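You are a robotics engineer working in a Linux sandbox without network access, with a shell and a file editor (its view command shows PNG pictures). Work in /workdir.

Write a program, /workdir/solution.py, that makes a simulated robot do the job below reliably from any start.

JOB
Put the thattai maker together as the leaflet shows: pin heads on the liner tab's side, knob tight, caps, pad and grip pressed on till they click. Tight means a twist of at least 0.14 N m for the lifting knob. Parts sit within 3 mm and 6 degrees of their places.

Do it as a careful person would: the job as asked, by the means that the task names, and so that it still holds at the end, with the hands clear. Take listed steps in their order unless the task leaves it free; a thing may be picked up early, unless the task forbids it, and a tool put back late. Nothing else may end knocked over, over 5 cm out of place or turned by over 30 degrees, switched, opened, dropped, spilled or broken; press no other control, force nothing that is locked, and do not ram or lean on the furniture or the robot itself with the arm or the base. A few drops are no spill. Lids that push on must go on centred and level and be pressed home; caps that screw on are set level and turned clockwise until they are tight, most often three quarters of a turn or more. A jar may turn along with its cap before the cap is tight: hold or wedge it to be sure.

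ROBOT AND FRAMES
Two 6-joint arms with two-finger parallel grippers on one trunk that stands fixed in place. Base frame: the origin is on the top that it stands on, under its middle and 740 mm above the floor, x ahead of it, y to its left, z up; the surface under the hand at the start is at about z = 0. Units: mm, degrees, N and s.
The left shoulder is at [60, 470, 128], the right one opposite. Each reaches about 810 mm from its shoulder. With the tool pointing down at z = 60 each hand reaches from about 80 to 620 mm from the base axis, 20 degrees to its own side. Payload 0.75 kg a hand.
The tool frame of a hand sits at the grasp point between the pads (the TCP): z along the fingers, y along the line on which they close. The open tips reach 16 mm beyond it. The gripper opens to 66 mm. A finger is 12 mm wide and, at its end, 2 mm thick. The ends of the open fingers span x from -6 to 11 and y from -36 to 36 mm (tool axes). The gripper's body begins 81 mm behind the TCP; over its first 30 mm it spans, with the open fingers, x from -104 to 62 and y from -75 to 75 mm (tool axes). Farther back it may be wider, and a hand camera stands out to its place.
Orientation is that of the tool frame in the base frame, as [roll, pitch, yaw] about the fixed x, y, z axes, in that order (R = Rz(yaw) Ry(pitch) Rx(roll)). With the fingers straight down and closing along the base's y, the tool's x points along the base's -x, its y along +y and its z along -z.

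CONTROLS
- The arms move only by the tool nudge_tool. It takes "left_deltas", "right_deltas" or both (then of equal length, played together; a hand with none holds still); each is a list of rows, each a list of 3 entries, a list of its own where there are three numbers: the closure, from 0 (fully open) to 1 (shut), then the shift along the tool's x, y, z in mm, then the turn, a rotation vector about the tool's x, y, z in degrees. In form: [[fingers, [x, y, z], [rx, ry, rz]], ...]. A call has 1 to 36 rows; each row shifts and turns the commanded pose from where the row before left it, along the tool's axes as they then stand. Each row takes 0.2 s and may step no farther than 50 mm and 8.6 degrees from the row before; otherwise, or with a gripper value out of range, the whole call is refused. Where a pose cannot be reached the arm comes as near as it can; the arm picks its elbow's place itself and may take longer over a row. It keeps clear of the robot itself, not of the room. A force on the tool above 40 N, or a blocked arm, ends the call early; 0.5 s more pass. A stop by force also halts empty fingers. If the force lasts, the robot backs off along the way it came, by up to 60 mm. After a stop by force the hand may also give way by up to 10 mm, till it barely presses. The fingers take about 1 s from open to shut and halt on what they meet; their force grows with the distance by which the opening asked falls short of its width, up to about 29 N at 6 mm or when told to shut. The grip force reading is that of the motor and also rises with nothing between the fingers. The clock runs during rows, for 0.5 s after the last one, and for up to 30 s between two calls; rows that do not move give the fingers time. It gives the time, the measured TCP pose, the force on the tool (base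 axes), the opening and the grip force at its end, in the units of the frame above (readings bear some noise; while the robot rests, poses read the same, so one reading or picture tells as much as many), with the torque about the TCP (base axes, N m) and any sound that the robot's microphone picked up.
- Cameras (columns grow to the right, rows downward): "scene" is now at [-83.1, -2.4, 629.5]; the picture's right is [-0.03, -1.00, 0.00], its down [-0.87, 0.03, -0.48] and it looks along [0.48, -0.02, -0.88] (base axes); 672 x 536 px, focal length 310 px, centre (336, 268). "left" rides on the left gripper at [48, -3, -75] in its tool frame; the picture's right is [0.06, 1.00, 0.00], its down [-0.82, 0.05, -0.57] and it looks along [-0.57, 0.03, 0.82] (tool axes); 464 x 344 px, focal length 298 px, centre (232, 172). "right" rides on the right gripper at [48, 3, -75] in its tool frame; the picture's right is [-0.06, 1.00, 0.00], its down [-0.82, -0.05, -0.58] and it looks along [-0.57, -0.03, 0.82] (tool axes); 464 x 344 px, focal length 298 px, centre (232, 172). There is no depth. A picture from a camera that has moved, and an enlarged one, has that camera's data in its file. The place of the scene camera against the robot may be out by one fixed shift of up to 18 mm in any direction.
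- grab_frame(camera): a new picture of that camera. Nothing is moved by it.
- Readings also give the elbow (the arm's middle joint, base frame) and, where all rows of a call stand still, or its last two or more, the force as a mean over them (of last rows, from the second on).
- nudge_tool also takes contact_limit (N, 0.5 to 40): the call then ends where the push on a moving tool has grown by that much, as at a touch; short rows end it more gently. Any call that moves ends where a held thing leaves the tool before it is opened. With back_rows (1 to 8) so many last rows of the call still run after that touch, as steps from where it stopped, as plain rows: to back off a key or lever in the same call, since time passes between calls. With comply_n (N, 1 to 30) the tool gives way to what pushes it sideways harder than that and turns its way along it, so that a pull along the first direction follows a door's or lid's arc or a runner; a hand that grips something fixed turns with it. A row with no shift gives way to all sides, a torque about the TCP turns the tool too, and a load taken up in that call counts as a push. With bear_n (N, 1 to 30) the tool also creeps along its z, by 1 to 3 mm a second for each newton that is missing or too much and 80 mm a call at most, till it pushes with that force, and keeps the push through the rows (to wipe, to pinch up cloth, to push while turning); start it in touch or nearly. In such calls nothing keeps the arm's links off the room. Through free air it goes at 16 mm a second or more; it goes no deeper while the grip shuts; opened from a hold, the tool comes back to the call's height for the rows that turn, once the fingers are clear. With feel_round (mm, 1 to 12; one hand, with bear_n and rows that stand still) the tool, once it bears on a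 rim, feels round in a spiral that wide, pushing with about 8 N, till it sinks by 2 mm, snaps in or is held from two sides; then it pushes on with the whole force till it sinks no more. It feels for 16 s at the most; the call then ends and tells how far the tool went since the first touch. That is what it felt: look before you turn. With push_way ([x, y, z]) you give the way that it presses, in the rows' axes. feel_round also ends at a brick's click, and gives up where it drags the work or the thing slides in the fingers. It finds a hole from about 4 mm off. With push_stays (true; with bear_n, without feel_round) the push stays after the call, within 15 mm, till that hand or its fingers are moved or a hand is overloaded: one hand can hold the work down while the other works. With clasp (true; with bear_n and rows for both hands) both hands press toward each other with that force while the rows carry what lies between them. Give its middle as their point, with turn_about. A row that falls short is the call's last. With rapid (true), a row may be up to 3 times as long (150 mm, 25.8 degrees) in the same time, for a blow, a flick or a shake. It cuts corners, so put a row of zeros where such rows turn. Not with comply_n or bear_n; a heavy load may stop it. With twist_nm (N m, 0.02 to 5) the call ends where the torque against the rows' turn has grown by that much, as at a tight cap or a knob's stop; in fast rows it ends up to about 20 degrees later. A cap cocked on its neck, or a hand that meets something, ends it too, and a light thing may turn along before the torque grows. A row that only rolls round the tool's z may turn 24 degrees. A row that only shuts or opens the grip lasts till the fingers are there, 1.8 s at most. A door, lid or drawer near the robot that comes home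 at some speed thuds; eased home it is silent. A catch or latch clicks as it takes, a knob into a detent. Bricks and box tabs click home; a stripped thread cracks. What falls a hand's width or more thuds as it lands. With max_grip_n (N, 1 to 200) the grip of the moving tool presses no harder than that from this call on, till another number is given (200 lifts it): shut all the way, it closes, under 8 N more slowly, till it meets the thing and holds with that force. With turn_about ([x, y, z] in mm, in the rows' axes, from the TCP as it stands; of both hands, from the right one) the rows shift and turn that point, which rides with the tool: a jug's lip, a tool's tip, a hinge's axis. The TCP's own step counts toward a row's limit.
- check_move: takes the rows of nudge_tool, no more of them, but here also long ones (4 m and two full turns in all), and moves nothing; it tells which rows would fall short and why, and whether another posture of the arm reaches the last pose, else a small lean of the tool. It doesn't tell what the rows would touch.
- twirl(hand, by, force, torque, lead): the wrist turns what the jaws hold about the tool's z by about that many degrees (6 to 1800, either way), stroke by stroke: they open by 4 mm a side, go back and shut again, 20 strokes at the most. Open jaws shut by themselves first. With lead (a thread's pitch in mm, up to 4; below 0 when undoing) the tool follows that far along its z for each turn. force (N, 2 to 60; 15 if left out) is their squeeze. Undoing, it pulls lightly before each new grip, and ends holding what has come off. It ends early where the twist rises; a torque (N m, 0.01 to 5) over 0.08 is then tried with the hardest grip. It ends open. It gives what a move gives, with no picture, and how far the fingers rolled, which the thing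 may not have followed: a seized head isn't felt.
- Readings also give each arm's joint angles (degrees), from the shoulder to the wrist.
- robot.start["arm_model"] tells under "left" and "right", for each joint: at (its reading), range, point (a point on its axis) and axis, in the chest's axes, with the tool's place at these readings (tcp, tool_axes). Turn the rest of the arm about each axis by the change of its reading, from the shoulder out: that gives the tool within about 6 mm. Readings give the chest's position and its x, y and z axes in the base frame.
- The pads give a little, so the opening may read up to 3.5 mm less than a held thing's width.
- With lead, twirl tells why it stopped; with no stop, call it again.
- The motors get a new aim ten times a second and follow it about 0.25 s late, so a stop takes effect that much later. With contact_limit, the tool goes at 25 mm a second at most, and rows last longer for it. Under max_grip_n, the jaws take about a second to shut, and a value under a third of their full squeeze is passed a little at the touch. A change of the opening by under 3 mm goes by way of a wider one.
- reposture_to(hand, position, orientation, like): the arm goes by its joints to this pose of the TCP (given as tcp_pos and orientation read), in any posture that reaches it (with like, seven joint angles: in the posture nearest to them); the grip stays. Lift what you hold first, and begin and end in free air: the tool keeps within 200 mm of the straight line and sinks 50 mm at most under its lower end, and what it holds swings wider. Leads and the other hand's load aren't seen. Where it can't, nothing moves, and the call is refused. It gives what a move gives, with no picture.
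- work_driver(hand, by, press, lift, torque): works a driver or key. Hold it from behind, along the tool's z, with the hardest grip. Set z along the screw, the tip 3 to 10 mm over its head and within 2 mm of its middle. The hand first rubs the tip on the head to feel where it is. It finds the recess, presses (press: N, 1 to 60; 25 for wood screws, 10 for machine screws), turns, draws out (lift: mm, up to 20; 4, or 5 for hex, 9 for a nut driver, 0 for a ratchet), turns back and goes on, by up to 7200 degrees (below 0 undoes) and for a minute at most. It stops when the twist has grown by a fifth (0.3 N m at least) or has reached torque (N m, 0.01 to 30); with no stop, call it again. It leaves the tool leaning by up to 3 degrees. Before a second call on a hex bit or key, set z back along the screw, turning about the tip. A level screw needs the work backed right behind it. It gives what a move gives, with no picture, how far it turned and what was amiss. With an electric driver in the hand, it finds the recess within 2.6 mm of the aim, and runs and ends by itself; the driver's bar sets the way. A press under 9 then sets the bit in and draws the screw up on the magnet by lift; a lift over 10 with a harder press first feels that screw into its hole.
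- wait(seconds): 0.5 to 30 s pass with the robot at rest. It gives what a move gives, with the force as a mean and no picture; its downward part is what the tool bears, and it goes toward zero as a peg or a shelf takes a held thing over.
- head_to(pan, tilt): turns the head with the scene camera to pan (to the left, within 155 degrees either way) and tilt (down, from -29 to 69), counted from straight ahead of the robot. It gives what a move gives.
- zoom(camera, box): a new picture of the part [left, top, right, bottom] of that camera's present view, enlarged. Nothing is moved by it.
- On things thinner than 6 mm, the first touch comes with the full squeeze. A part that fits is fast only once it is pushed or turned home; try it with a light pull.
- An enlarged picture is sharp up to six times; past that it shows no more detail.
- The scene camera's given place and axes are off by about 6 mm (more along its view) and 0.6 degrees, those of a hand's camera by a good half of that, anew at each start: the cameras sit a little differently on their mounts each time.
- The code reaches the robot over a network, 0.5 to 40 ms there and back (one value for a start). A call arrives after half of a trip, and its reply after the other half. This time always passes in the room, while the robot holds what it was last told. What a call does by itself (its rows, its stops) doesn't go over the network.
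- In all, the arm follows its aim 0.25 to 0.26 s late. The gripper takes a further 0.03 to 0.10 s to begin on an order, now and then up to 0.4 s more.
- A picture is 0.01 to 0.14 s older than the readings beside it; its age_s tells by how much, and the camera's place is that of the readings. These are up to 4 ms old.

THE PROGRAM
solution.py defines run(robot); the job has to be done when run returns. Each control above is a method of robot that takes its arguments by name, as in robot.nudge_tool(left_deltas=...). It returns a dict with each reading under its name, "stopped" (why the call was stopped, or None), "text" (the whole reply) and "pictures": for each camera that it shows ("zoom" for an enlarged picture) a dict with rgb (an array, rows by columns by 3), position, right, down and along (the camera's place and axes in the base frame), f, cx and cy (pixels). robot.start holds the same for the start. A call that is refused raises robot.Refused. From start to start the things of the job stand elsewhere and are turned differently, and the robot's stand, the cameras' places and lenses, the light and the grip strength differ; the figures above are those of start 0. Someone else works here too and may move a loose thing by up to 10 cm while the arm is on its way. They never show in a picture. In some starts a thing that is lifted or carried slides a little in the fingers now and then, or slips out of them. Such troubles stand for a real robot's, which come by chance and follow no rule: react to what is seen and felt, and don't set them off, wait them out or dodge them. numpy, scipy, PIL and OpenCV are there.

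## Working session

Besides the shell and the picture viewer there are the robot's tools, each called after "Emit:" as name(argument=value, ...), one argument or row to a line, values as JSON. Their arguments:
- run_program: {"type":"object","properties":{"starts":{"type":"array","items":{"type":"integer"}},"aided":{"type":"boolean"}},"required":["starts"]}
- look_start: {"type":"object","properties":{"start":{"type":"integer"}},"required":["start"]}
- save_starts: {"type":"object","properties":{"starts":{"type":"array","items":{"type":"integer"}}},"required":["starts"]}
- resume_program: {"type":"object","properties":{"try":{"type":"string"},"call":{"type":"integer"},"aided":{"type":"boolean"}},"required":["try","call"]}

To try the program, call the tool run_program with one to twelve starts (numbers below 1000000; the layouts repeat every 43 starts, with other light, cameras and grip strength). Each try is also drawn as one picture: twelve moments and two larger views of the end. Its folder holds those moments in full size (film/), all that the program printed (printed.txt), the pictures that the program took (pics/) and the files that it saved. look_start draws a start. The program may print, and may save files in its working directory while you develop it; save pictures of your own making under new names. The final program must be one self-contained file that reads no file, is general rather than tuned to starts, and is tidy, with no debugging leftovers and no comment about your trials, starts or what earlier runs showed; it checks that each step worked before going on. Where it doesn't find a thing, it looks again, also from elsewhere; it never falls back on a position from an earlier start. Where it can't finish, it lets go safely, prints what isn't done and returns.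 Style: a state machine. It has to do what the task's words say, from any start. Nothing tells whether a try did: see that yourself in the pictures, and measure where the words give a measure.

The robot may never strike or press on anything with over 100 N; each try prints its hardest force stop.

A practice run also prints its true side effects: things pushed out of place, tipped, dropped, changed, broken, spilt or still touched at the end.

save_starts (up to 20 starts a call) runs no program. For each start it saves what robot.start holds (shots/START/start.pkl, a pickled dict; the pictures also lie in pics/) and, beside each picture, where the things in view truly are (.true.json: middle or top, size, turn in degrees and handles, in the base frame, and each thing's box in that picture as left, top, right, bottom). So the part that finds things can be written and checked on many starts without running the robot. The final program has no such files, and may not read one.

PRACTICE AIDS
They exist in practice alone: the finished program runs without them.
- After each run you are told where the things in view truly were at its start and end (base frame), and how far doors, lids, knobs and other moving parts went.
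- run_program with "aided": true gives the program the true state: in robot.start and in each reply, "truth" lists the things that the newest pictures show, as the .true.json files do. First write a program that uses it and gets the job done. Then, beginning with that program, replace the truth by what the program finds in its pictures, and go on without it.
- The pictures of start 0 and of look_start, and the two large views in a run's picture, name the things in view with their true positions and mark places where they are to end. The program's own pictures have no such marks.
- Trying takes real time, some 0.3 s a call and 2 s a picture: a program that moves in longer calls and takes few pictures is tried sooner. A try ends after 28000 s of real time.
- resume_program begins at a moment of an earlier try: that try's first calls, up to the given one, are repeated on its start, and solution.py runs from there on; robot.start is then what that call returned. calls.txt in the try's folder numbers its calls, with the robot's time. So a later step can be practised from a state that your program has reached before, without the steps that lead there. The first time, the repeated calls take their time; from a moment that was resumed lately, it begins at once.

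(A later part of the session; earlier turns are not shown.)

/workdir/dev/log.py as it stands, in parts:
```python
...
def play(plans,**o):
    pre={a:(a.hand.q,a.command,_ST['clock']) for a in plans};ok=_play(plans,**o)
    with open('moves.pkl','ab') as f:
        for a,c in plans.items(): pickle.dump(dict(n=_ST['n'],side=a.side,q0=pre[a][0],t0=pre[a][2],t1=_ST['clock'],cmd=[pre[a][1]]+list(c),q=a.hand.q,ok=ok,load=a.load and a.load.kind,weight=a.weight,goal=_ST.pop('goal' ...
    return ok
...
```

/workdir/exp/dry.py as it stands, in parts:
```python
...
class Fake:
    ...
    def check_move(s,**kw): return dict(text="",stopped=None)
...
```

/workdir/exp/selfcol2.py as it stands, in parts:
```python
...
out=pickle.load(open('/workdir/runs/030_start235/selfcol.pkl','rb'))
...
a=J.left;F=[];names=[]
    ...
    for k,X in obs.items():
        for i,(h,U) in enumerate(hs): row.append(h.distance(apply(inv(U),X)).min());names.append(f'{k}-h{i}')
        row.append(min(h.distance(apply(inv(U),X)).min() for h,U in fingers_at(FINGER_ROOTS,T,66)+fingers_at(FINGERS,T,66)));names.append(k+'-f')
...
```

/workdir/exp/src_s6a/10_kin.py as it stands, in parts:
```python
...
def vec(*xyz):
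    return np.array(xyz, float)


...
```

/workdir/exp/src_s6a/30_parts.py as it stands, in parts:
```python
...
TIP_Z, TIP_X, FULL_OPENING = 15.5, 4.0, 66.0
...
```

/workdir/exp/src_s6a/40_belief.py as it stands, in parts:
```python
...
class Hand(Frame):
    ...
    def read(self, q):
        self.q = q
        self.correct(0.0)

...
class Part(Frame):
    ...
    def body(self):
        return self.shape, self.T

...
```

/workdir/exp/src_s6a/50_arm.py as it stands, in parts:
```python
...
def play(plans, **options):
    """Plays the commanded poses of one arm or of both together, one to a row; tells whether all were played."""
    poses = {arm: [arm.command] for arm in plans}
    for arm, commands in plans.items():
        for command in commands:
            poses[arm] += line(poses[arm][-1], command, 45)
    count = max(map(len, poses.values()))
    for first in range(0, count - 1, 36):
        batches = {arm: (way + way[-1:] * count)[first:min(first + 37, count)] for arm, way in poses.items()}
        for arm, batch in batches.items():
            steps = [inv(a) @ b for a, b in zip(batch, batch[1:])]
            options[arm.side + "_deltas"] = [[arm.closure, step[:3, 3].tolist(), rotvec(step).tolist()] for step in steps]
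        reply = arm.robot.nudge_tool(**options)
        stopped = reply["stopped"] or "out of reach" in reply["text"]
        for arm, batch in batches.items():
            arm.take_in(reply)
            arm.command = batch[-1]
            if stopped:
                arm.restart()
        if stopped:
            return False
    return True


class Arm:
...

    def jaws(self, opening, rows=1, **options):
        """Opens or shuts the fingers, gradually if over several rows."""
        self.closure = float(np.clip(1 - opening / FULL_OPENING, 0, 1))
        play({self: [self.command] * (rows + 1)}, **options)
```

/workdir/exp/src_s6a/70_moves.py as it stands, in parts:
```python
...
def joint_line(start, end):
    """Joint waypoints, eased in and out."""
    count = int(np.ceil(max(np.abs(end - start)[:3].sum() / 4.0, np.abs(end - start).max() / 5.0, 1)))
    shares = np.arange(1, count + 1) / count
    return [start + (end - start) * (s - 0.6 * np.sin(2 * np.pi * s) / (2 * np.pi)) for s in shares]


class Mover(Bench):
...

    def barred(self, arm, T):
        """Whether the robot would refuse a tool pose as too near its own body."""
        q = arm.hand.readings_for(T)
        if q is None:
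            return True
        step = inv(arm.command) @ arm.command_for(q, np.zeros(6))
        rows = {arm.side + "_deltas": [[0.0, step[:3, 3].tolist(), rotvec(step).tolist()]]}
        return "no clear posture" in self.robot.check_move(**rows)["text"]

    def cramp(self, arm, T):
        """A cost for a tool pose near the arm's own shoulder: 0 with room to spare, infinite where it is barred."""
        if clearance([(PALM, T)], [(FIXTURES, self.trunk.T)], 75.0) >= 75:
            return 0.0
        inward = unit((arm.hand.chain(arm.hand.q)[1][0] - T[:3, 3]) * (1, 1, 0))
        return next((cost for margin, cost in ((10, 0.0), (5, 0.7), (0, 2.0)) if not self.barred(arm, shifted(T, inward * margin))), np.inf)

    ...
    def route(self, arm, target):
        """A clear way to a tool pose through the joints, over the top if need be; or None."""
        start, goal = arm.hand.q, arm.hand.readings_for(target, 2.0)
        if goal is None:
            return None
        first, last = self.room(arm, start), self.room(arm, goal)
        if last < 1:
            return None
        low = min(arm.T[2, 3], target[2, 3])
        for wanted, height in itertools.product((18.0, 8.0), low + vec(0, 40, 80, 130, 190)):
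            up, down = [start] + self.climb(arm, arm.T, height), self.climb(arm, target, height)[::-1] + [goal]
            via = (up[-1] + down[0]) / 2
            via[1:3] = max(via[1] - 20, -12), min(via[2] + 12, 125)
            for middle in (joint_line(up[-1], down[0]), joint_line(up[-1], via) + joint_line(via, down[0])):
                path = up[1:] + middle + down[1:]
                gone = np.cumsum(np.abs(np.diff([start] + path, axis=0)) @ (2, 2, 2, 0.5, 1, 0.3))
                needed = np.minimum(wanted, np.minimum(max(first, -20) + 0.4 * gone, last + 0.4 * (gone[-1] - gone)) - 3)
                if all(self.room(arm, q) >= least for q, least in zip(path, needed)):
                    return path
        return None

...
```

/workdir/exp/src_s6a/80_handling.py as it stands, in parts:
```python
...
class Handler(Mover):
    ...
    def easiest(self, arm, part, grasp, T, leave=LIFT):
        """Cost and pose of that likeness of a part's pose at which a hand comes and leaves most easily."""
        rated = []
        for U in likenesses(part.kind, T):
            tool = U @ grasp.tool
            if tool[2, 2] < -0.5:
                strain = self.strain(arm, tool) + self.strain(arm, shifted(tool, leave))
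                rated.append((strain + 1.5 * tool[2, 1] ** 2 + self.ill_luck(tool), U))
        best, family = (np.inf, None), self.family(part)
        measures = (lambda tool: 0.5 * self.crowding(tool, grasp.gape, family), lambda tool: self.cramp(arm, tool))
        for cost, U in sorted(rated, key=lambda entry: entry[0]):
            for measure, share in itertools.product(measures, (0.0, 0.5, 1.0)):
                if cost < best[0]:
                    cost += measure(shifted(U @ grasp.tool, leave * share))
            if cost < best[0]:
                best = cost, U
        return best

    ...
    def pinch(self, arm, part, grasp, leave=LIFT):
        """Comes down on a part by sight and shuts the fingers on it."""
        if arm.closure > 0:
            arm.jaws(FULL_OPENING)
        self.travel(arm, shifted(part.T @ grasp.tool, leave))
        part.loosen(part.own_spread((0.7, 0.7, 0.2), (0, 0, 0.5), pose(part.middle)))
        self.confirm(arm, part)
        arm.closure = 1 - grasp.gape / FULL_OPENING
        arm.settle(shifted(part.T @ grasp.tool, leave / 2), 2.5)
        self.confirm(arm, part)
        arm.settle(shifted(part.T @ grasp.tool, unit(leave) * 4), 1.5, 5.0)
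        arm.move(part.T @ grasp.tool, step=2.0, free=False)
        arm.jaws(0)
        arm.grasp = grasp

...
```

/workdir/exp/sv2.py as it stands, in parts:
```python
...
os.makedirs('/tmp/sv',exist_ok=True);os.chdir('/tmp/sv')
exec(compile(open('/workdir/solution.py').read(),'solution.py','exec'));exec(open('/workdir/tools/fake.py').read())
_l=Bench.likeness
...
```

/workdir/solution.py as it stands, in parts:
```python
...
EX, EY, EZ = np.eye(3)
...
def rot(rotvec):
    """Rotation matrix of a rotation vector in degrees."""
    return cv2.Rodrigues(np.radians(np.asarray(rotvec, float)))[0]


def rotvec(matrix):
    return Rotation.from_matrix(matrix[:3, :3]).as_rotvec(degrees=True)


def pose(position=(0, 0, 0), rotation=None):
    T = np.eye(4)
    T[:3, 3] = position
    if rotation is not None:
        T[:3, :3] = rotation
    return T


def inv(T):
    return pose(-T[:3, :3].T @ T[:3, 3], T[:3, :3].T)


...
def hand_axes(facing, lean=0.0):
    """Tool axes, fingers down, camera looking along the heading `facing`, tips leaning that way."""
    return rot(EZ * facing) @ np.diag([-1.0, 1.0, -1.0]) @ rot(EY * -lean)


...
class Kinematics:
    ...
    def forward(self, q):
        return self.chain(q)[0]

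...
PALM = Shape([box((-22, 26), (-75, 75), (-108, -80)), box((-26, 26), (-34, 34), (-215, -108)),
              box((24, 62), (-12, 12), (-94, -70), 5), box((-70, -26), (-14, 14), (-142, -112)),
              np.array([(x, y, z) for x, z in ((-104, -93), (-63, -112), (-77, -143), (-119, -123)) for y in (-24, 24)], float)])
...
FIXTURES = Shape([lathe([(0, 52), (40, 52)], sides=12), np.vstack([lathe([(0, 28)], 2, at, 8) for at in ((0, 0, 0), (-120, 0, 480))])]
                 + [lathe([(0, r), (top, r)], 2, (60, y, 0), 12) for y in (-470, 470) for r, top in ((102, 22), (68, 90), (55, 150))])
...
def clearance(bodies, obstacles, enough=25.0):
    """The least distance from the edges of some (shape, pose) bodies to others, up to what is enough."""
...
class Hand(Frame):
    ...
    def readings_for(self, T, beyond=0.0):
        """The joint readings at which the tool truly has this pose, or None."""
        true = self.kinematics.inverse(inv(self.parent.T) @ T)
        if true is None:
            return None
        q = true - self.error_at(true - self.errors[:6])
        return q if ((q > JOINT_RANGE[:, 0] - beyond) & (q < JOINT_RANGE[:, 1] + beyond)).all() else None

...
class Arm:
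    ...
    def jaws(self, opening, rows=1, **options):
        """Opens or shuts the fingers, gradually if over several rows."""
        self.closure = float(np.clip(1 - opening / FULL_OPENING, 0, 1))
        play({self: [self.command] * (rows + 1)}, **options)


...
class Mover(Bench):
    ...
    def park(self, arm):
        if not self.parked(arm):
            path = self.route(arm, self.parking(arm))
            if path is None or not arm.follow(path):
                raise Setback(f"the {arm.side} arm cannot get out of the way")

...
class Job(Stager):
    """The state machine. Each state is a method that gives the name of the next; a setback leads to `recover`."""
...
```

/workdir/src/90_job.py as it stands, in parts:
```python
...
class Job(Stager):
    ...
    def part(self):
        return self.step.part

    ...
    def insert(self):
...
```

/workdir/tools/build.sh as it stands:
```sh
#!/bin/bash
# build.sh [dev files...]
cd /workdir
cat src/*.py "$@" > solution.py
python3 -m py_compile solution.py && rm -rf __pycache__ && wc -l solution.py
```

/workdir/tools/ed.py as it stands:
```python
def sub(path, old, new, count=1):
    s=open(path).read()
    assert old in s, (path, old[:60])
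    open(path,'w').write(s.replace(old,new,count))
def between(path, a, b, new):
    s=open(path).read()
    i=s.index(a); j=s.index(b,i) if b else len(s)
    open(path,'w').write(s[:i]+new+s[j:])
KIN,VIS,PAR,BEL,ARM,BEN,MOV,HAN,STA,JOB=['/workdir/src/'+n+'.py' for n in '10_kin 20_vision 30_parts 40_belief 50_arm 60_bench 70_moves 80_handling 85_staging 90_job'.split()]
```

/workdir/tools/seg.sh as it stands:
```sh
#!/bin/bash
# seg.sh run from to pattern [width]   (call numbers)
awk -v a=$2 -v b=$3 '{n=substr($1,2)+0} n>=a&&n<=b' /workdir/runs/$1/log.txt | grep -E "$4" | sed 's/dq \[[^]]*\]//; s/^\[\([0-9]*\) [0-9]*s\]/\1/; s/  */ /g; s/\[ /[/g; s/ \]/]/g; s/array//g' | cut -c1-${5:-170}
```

```bash
cd /workdir && sed -i 's/h.distance(apply(inv(U),X))/h.distance(apply(inv(U),X),300)/g' exp/selfcol2.py && python3 exp/dry.py 20 exp/selfcol2.py | tail -2; cp solution.py /tmp/sol_dev.py; cat > dev/selfcol.py <<'EOF'

import pickle
def run(robot):
    J=Job(robot);a=J.left;rng=np.random.default_rng(2);S=[];out=[]
    J.park(J.right);J.park(a)
    while len(S)<250:
        T=pose((rng.uniform(150,240),rng.uniform(370,470),rng.uniform(15,70)),hand_axes(rng.uniform(0,360),rng.uniform(-30,30))@rot(EX*rng.uniform(-20,20)))
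        q=a.hand.readings_for(T)
        if q is not None and 0<clearance([(PALM,T)],[(FIXTURES,np.eye(4))],90.)<70: S.append((T,q))
    for actual,asked in ((66,0),(66,.6),(26,.6)):
        a.jaws(actual);res=[]
        for T,q in S:
            s=inv(a.command)@a.kinematics.forward(q)
            t=robot.check_move(left_deltas=[[asked,s[:3,3].tolist(),rotvec(s).tolist()]])['text'];res.append('no clear' in t)
            out.append((T,q,(actual,asked),t))
        print(actual,asked,sum(res))
    pickle.dump(out,open('selfcol.pkl','wb'))
EOF
tools/build.sh dev/selfcol.py
```

```text
errors 38 worst 14.1 -12.6
[('ax60-h0', 97, np.int64(55)), ('ax128-f', 77, np.int64(47)), ('ax20-f', 97, np.int64(40)), ('ax60-f', 86, np.int64(37)), ('ax20-h0', 112, np.int64(21)), ('ax100-f', 76, np.int64(14)), ('ax100-h1', 89, np.int64(8)), ('ax20-h2', 117, np.int64(7)), ('j2_-40-h2', 90, np.int64(5)), ('ax20-h3', 94, np.int64(5))]
2146 solution.py
```

Emit:
run_program(
  starts=[235],
)

```text
start 235: the program ran to its end; ended at 38 s after 755 calls; force stops 0; side effects: none; picture: runs/033_start235/film.png
truly, at the start (base frame, mm): hinged base middle [306.0, -24.0, 47.0], turned -89.0 degrees; liner disc middle [437.0, -299.0, 24.0], turned -11.0 degrees; top plate middle [425.0, 285.0, 23.0], turned -90.0 degrees; lever arm middle [305.0, -211.0, 32.0], turned 180.0 degrees; hinge pin middle [235.0, -161.0, 32.0], turned 90.0 degrees; hinge pin middle [235.0, -271.0, 32.0], turned 90.0 degrees; pressure pad middle [207.0, 423.0, 7.0], turned -173.0 degrees; lifting knob middle [350.0, 448.0, 14.0], turned 180.0 degrees; hand grip middle [235.0, 266.0, 34.0], turned -90.0 degrees; pin cap middle [280.0, 149.0, 32.0], turned -90.0 degrees; pin cap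 middle [225.0, 149.0, 32.0], turned -90.0 degrees; teal parts board middle [355.0, 30.0, 16.0], turned -90.0 degrees; thattai maker leaflet middle [663.0, 117.0, 133.0], turned -87.0 degrees
truly, at the end (base frame, mm): hinged base middle [306.0, -24.0, 47.0], turned -89.0 degrees; liner disc middle [437.0, -299.0, 24.0], turned -11.0 degrees; top plate middle [425.0, 285.0, 23.0], turned -90.0 degrees; lever arm middle [305.0, -211.0, 32.0], turned 180.0 degrees; hinge pin middle [235.0, -161.0, 32.0], turned 90.0 degrees; hinge pin middle [235.0, -271.0, 32.0], turned 90.0 degrees; pressure pad middle [207.0, 423.0, 7.0], turned -173.0 degrees; lifting knob middle [350.0, 448.0, 14.0], turned 180.0 degrees; hand grip middle [235.0, 266.0, 34.0], turned -90.0 degrees; pin cap middle [280.0, 149.0, 32.0], turned -90.0 degrees; pin cap middle [225.0, 149.0, 32.0], turned -90.0 degrees; checked cloth middle [649.0, -349.0, 16.0], its own corners [[683.0, -314.0, 1.0], [625.0, -250.0, 3.0], [592.0, -419.0, 7.0], [747.0, -433.0, 1.0]], 29% lying open
66 0 146
66 0.6 146
26 0.6 93
```

```bash
cd /workdir && grep -n "jaws(" src/*.py | grep -v "jaws(FULL_OPENING)\|jaws(0)" | cut -c1-140; python3 - <<'EOF'
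import sys; sys.path.insert(0,'/workdir/tools')
from ed import *
def r(a,b):
    global s
    assert s.count(a)==1,a
    s=s.replace(a,b)
s=open(ARM).read()
s=s[:s.index("    def jaws(self")]+'''    def jaws(self, opening):
        closure = float(np.clip(1 - opening / FULL_OPENING, 0, 1))
        if closure != self.closure or abs(self.width - opening) > 4:
            self.closure = closure
            play({self: [self.command] * 2})
'''
open(ARM,'w').write(s)
s=open(MOV).read()
r('''    def barred(self, arm, T):
        """Whether the robot would refuse a tool pose as too near its own body."""''','''    def near_body(self, T):
        return clearance([(PALM, T)], [(FIXTURES, self.trunk.T)], 75.0) < 75

    def barred(self, arm, T):
        """Whether the robot, with the fingers as they now stand, would refuse a tool pose as too near its own body."""''')
r("[[0.0, step[:3, 3]","[[arm.closure, step[:3, 3]")
r("def cramp(self, arm, T):","def cramp(self, arm, T, opening):")
r('''        if clearance([(PALM, T)], [(FIXTURES, self.trunk.T)], 75.0) >= 75:
            return 0.0
''','''        if not self.near_body(T):
            return 0.0
        if not arm.load:
            arm.jaws(opening)
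''')
open(MOV,'w').write(s)
s=open(HAN).read()
r("self.cramp(arm, tool))","self.cramp(arm, tool, grasp.gape))")
r('''        if arm.closure > 0:
            arm.jaws(FULL_OPENING)
''','''        arm.jaws(grasp.gape if self.near_body(part.T @ grasp.tool) else FULL_OPENING)
''')
open(HAN,'w').write(s)
EOF
tools/build.sh dev/log.py dev/job.py; python3 exp/dry.py 20; tools/seg.sh 032_start278 260 295 'SETBACK|=====|SURVEY|FITT|mv' 190;tools/seg.sh 032_start295 580 650 'SETBACK|INS lever|PINCH|DONE' 110
```

```text
src/50_arm.py:206:    def jaws(self, opening, rows=1, **options):
src/80_handling.py:177:        arm.jaws(arm.width + 6)
src/80_handling.py:178:        arm.jaws(max(arm.grasp.gape, arm.width))
2230 solution.py
20 1015s cpu11 slid1 laid0 OK
261 ===== fetch knob
261 FITTINGS [(0.0, 'l')]
262 mv l 30 [345.4 433.9 75.5] err [1.22 -0.44 0.95] w 66.0 
264 SETBACK knob fetch the knob is not where it was @ pick pinch confirm
264 ===== recover knob
264 ===== take_stock knob
266 mv l 24 [328. 420.7 248.6] err [-2.02 0.65 -1.4] w 66.0 
273 SURVEY missing [] leaflet True [554. 94. -3.] base [291.2 -24.3 49.] yaw -91.3 tilt 0.0 pad [201.6 410.1 7.] tilt 0 hd -74 knob [251. 458. 14.] tilt 0 hd -128 4s
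273 ===== fetch knob
276 FITTINGS [(0.0, 'l')]
276 SETBACK knob fetch there is no clear way for the left arm @ pick pinch travel
276 ===== recover knob
276 ===== take_stock knob
278 SURVEY missing [] leaflet True [554. 94. -3.] base [291.2 -24.4 49.] yaw -91.3 tilt 0.0 pad [201.6 410.1 7.] tilt 0 hd -75 knob [251. 458. 14.] tilt 0 hd -131 1s
278 ===== fetch knob
281 FITTINGS [(0.0, 'l')]
282 mv l 22 [252.6 456.5 76.4] err [1.62 -1.51 1.82] w 66.0 
285 mv l 3 [251.4 456.7 52.9] err [0.32 -1.49 0.89] w 42.0 
288 mv l 4 [251.2 456.6 34.3] err [0.07 -1.62 0.83] w 42.0 
289 mv l 1 [251.4 456.6 34.3] err [0.27 -1.62 0.83] w 42.0 
290 mv l 1 [251.5 456.9 34.3] err [0.37 -1.32 0.83] w 42.0 
291 mv l 1 [250.1 457.5 32.8] err [-0.93 -0.72 -0.67] w 42.0 
292 mv l 2 C [250.5 457.2 29.3] err [-0.56 -1.07 -0.15] w 42.0 
294 mv l 8 [249.9 456.8 73.8] err [-1.09 -0.41 -0.6] w 26.5 
294 ===== present knob
580 INS lever (28,) seen 0.85 [25.8 1. 0.4] inhand [-0.5 0.3 0.8] [-0.1 0.2 0.3]
584 INS lever (15,) seen 0.85 [13.7 0.5 0.6] inhand [-0.7 0.4 1.1] [-0.3 -0.2 0.3]
588 INS lever (0,) seen 0.80 [0.7 1.9 0.6] inhand [-1.8 0.4 1.4] [-0.4 -0.8 0.2]
592 INS lever (0,) seen 0.88 [1.1 3.7 0.9] inhand [-0.9 0.4 1.1] [-0.1 -1.6 0.3]
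596 INS lever (0,) seen 0.83 [0.2 1.8 1.] inhand [-2.1 0.3 1.5] [0.5 -2.4 0.1]
600 INS lever (0,) seen 0.83 [0.2 0.9 0.6] inhand [-3.8 0.3 1.2] [0.7 -2.6 0.1]
608 INS lever () seen 0.73 [3.9 0.9 2.6] 
608 SETBACK lever verify the lever is not home @ 
620 PINCH right lever [321.6 -38.4 67.9] yaw -91.2 tilt 1.7 w 13.0 q [61. 31. 73. 2. 77. -114.] tilt 2 off [-0
626 INS lever (0,) seen 0.86 [1.4 1.6 1.6] inhand [-0.5 0.1 -1.4] [0.5 -1.7 0.4]
630 INS lever (0,) seen 0.91 [1.1 0.5 1.6] inhand [-0.4 0.1 -1.3] [1.5 -3.4 0.2]
638 INS lever () seen 0.81 [1.2 0.9 1.6] 
638 DONE lever [1.2 0.9 1.6] base [330.4 -39.5 49.] yaw -91.7 tilt 0.0
```

```bash
cd /workdir && python3 - <<'EOF'
import sys; sys.path.insert(0,'/workdir/tools')
from ed import *
def r(a,b):
    global s
    assert s.count(a)==1,a
    s=s.replace(a,b)
s=open(MOV).read()
r('''            for middle in (joint_line(up[-1], down[0]), joint_line(up[-1], via) + joint_line(via, down[0])):
''','''            detours = [joint_line(up[-1], q) + joint_line(q, down[0]) for q in (via, via + vec(20, 0, 0, 0, 0, 0))]
            for middle in (joint_line(up[-1], down[0]), *detours):
''')
r("over the top if need be; or None.","over the top or by the middle of the bench if need be; or None.")
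open(MOV,'w').write(s)
EOF
tools/build.sh dev/log.py dev/job.py; python3 exp/dry.py 20; for d in runs/032_*; do grep -h "INS lever (0,\|DONE lever" $d/log.txt | sed 's/ \+/ /g; s/.*\(INS\|DONE\)[^[]*\(\[[^]]*\]\).*/\2/' | tr '\n' ' '; grep -c "INS high pin (36" $d/log.txt; done
```

```text
2231 solution.py
20 1015s cpu12 slid1 laid0 OK
[0.7 0.6 0.7] [-1.9 0.5 0.6] 1
[0.1 0.6 0.7] [0.6 0.5 0.9] 1
[0.7 1.5 0.8] [0.8 1. 0.8] [0.9 0.9 1.5] 1
[0.2 0.6 0.7] [0.8 0.8 0.8] 1
[0.7 1.9 0.6] [1.1 3.7 0.9] [0.2 1.8 1. ] [0.2 0.9 0.6] [1.4 1.6 1.6] [1.1 0.5 1.6] [1.2 0.9 1.6] 1
[0.9 1. 0.5] [2. 0.8 0.4] [0.7 1.1 0.6] [0.9 1.3 1. ] 1
```

Emit:
run_program(
  starts=[235,278],
)

```text
start 235: the program ran to its end; ended at 1413 s after 1361 calls; force stops 0; side effects: none; picture: runs/034_start235/film.png
truly, at the start (base frame, mm): hinged base middle [306.0, -24.0, 47.0], turned -89.0 degrees; liner disc middle [437.0, -299.0, 24.0], turned -11.0 degrees; top plate middle [425.0, 285.0, 23.0], turned -90.0 degrees; lever arm middle [305.0, -211.0, 32.0], turned 180.0 degrees; hinge pin middle [235.0, -161.0, 32.0], turned 90.0 degrees; hinge pin middle [235.0, -271.0, 32.0], turned 90.0 degrees; pressure pad middle [207.0, 423.0, 7.0], turned -173.0 degrees; lifting knob middle [350.0, 448.0, 14.0], turned 180.0 degrees; hand grip middle [235.0, 266.0, 34.0], turned -90.0 degrees; pin cap middle [280.0, 149.0, 32.0], turned -90.0 degrees; pin cap middle [225.0, 149.0, 32.0], turned -90.0 degrees; teal parts board middle [355.0, 30.0, 16.0], turned -90.0 degrees; thattai maker leaflet middle [663.0, 117.0, 133.0], turned -87.0 degrees
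truly, at the end (base frame, mm): hinged base middle [296.0, -11.0, 47.0], turned -92.0 degrees; liner disc middle [297.0, -26.0, 44.0], turned -91.0 degrees; top plate middle [312.0, 6.0, 45.0], turned -93.0 degrees; lever arm middle [286.0, -11.0, 69.0], turned -92.0 degrees; hinge pin middle [387.0, -15.0, 43.0], turned -11.0 degrees; hinge pin middle [205.0, -10.0, 69.0], turned 179.0 degrees; pressure pad middle [282.0, -8.0, 55.0], turned -84.0 degrees; lifting knob middle [301.0, 79.0, 55.0], turned -119.0 degrees; hand grip middle [358.0, -13.0, 69.0], turned 79.0 degrees; pin cap middle [206.0, 22.0, 69.0], turned 177.0 degrees; pin cap middle [388.0, 17.0, 43.0], turned -2.0 degrees; checked cloth middle [649.0, -349.0, 16.0], its own corners [[683.0, -314.0, 1.0], [625.0, -250.0, 3.0], [592.0, -419.0, 7.0], [747.0, -433.0, 1.0]], 29% lying open
high pin: the right arm was stopped on its way
high pin: the right hand does not hold the pin
The thattai maker is put together.

start 278: the program ran to its end; ended at 1339 s after 1274 calls; force stops 0; side effects: none; picture: runs/034_start278/film.png
truly, at the start (base frame, mm): hinged base middle [306.0, -24.0, 47.0], turned -89.0 degrees; liner disc middle [437.0, -299.0, 24.0], turned -11.0 degrees; top plate middle [425.0, 285.0, 23.0], turned -90.0 degrees; lever arm middle [305.0, -211.0, 32.0], turned 180.0 degrees; hinge pin middle [235.0, -161.0, 32.0], turned 90.0 degrees; hinge pin middle [235.0, -271.0, 32.0], turned 90.0 degrees; pressure pad middle [207.0, 423.0, 7.0], turned -173.0 degrees; lifting knob middle [350.0, 448.0, 14.0], turned 180.0 degrees; hand grip middle [235.0, 266.0, 34.0], turned -90.0 degrees; pin cap middle [280.0, 149.0, 32.0], turned -90.0 degrees;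 pin cap middle [225.0, 149.0, 32.0], turned -90.0 degrees; teal parts board middle [355.0, 30.0, 16.0], turned -90.0 degrees; thattai maker leaflet middle [663.0, 117.0, 133.0], turned -87.0 degrees
truly, at the end (base frame, mm): hinged base middle [296.0, -10.0, 47.0], turned -91.0 degrees; liner disc middle [297.0, -25.0, 44.0], turned -90.0 degrees; top plate middle [312.0, 7.0, 45.0], turned -92.0 degrees; lever arm middle [285.0, -10.0, 69.0], turned -91.0 degrees; hinge pin middle [204.0, -11.0, 69.0], turned -8.0 degrees; hinge pin middle [387.0, -13.0, 43.0], turned -19.0 degrees; pressure pad middle [282.0, -7.0, 55.0], turned 79.0 degrees; lifting knob middle [300.0, 80.0, 55.0], turned 48.0 degrees; hand grip middle [358.0, -11.0, 69.0], turned 88.0 degrees; pin cap middle [205.0, 21.0, 69.0], turned -1.0 degrees; pin cap middle [387.0, 19.0, 43.0], turned -1.0 degrees; checked cloth middle [649.0, -349.0, 16.0], its own corners [[683.0, -314.0, 1.0], [625.0, -250.0, 3.0], [592.0, -419.0, 7.0], [747.0, -433.0, 1.0]], 29% lying open
knob: the knob is not where it was
The thattai maker is put together.
```

```bash
cd /workdir && for r in 235 278; do tools/seg.sh 034_start$r 0 5000 'SETBACK|LAYOUT|PINCH.*(pad|knob)|search|leant|LAID' 150 | cut -c1-175 | awk '!(/LAYOUT 0/)' | head -24; echo; done
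```

```text
270 PINCH left knob [351.4 442.1 14.] tilt 0 hd -140 w 26.4 q [4. 1. 129. 2. 50. 27.] tilt 0 off [-0.3 1.4 -0.2]
665 LAYOUT 10 8 3.73 0s
862 LAYOUT 10 256 None 2s
1052 LAYOUT 10 8 3.73 0s
1062 PINCH left pad [209. 416.7 7.] tilt 0 hd 70 w 20.7 q [36. -8. 147. -15. 61. -34.] tilt 22 off [-0.1 0.3 2.2]
1075 LAID [379. 145. 12.] [0. 0. 1.]
1086 PINCH left pad [378.3 145.2 19.] tilt 0 hd 41 w 21.1 q [44. 26. 92. 2. 64. 83.] tilt 0 off [-0.5 -0.9 0.6]
1173 SETBACK high pin present the right arm was stopped on its way @ travel
1173 SETBACK high pin recover the right hand does not hold the pin @ check_hold

270 SETBACK knob fetch the knob is not where it was @ pick pinch confirm
288 PINCH left knob [276.3 434. 14.] tilt 0 hd -37 w 26.5 q [5. -10. 143. 2. 48. -136.] tilt 0 off [0.5 -0.7 -0.2]
644 LAYOUT 7 8 4.43 0s
823 LAYOUT 7 256 None 2s
993 LAYOUT 7 8 4.43 0s
1003 PINCH left pad [202. 409.9 7.] tilt 0 hd 65 w 20.8 q [35. -8. 147. -15. 61. -35.] tilt 22 off [-0.4 0. 1.4]
1017 LAID [349. 177. 12.] [0. 0. 1.]
1027 PINCH left pad [349. 178. 19.6] tilt 0 hd -21 w 20.8 q [42. 20. 102. 1. 60. -9.] tilt 0 off [0.3 -0.6 -1.]
```

```bash
cd /workdir && cp -r src exp/src_s6b && tools/build.sh && python3 - <<'EOF'
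import ast,re,collections
s=open('solution.py').read();t=ast.parse(s)
w=collections.Counter(re.findall(r'[A-Za-z_]\w*',re.sub(r'""".*?"""|#[^\n]*','',s,flags=re.S)))
d=set()
for n in ast.walk(t):
    if isinstance(n,(ast.FunctionDef,ast.ClassDef)): d.add(n.name)
    if isinstance(n,ast.Name) and isinstance(n.ctx,ast.Store): d.add(n.id)
    if isinstance(n,ast.Attribute) and isinstance(n.ctx,ast.Store): d.add(n.attr)
    if isinstance(n,ast.alias): d.add(n.asname or n.name)
    if isinstance(n,ast.FunctionDef):
        used={x.id for x in ast.walk(n) if isinstance(x,ast.Name) and isinstance(x.ctx,ast.Load)}
        un=[a.arg for a in n.args.args if a.arg not in used and a.arg!='self']+[x.id for x in ast.walk(n) if isinstance(x,ast.Name) and x.id not in used and x.id!='_']
        if un: print('unused in',n.name,un)
print([k for k in d if w[k]<2]);print(max(map(len,s.split('\n'))),sum(len(l)>140 for l in s.split('\n')))
EOF
sed -n 1,14p src/10_kin.py; grep -n "\*\*options\|\*targets" src/*.py | cut -c1-120; tools/build.sh dev/log.py dev/job.py
```

```text
2135 solution.py
['__getattr__']
147 5
import copy
import functools
import itertools
import re

import numpy as np
import cv2
from scipy.spatial import ConvexHull
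from scipy.spatial.transform import Rotation

# ---------------------------------------------------------------- geometry

EX, EY, EZ = np.eye(3)

src/50_arm.py:58:def play(plans, **options):
src/50_arm.py:70:        reply = arm.robot.nudge_tool(**options)
src/50_arm.py:160:    def roll(self, degrees, step, **options):
src/50_arm.py:163:        return play({self: [self.command @ pose(rotation=rot(EZ * angle)) for angle in angles]}, **opt
src/50_arm.py:165:    def follow(self, path, free=True, **options):
src/50_arm.py:173:        arrived = play({self: [self.command_for(q, sense) for q, sense in stages]}, **options)
src/50_arm.py:185:    def move(self, *targets, step=10.0, free=True, **options):
src/50_arm.py:190:        return self.follow(self.joints_along(poses[1:]), free, **options)
2231 solution.py
```

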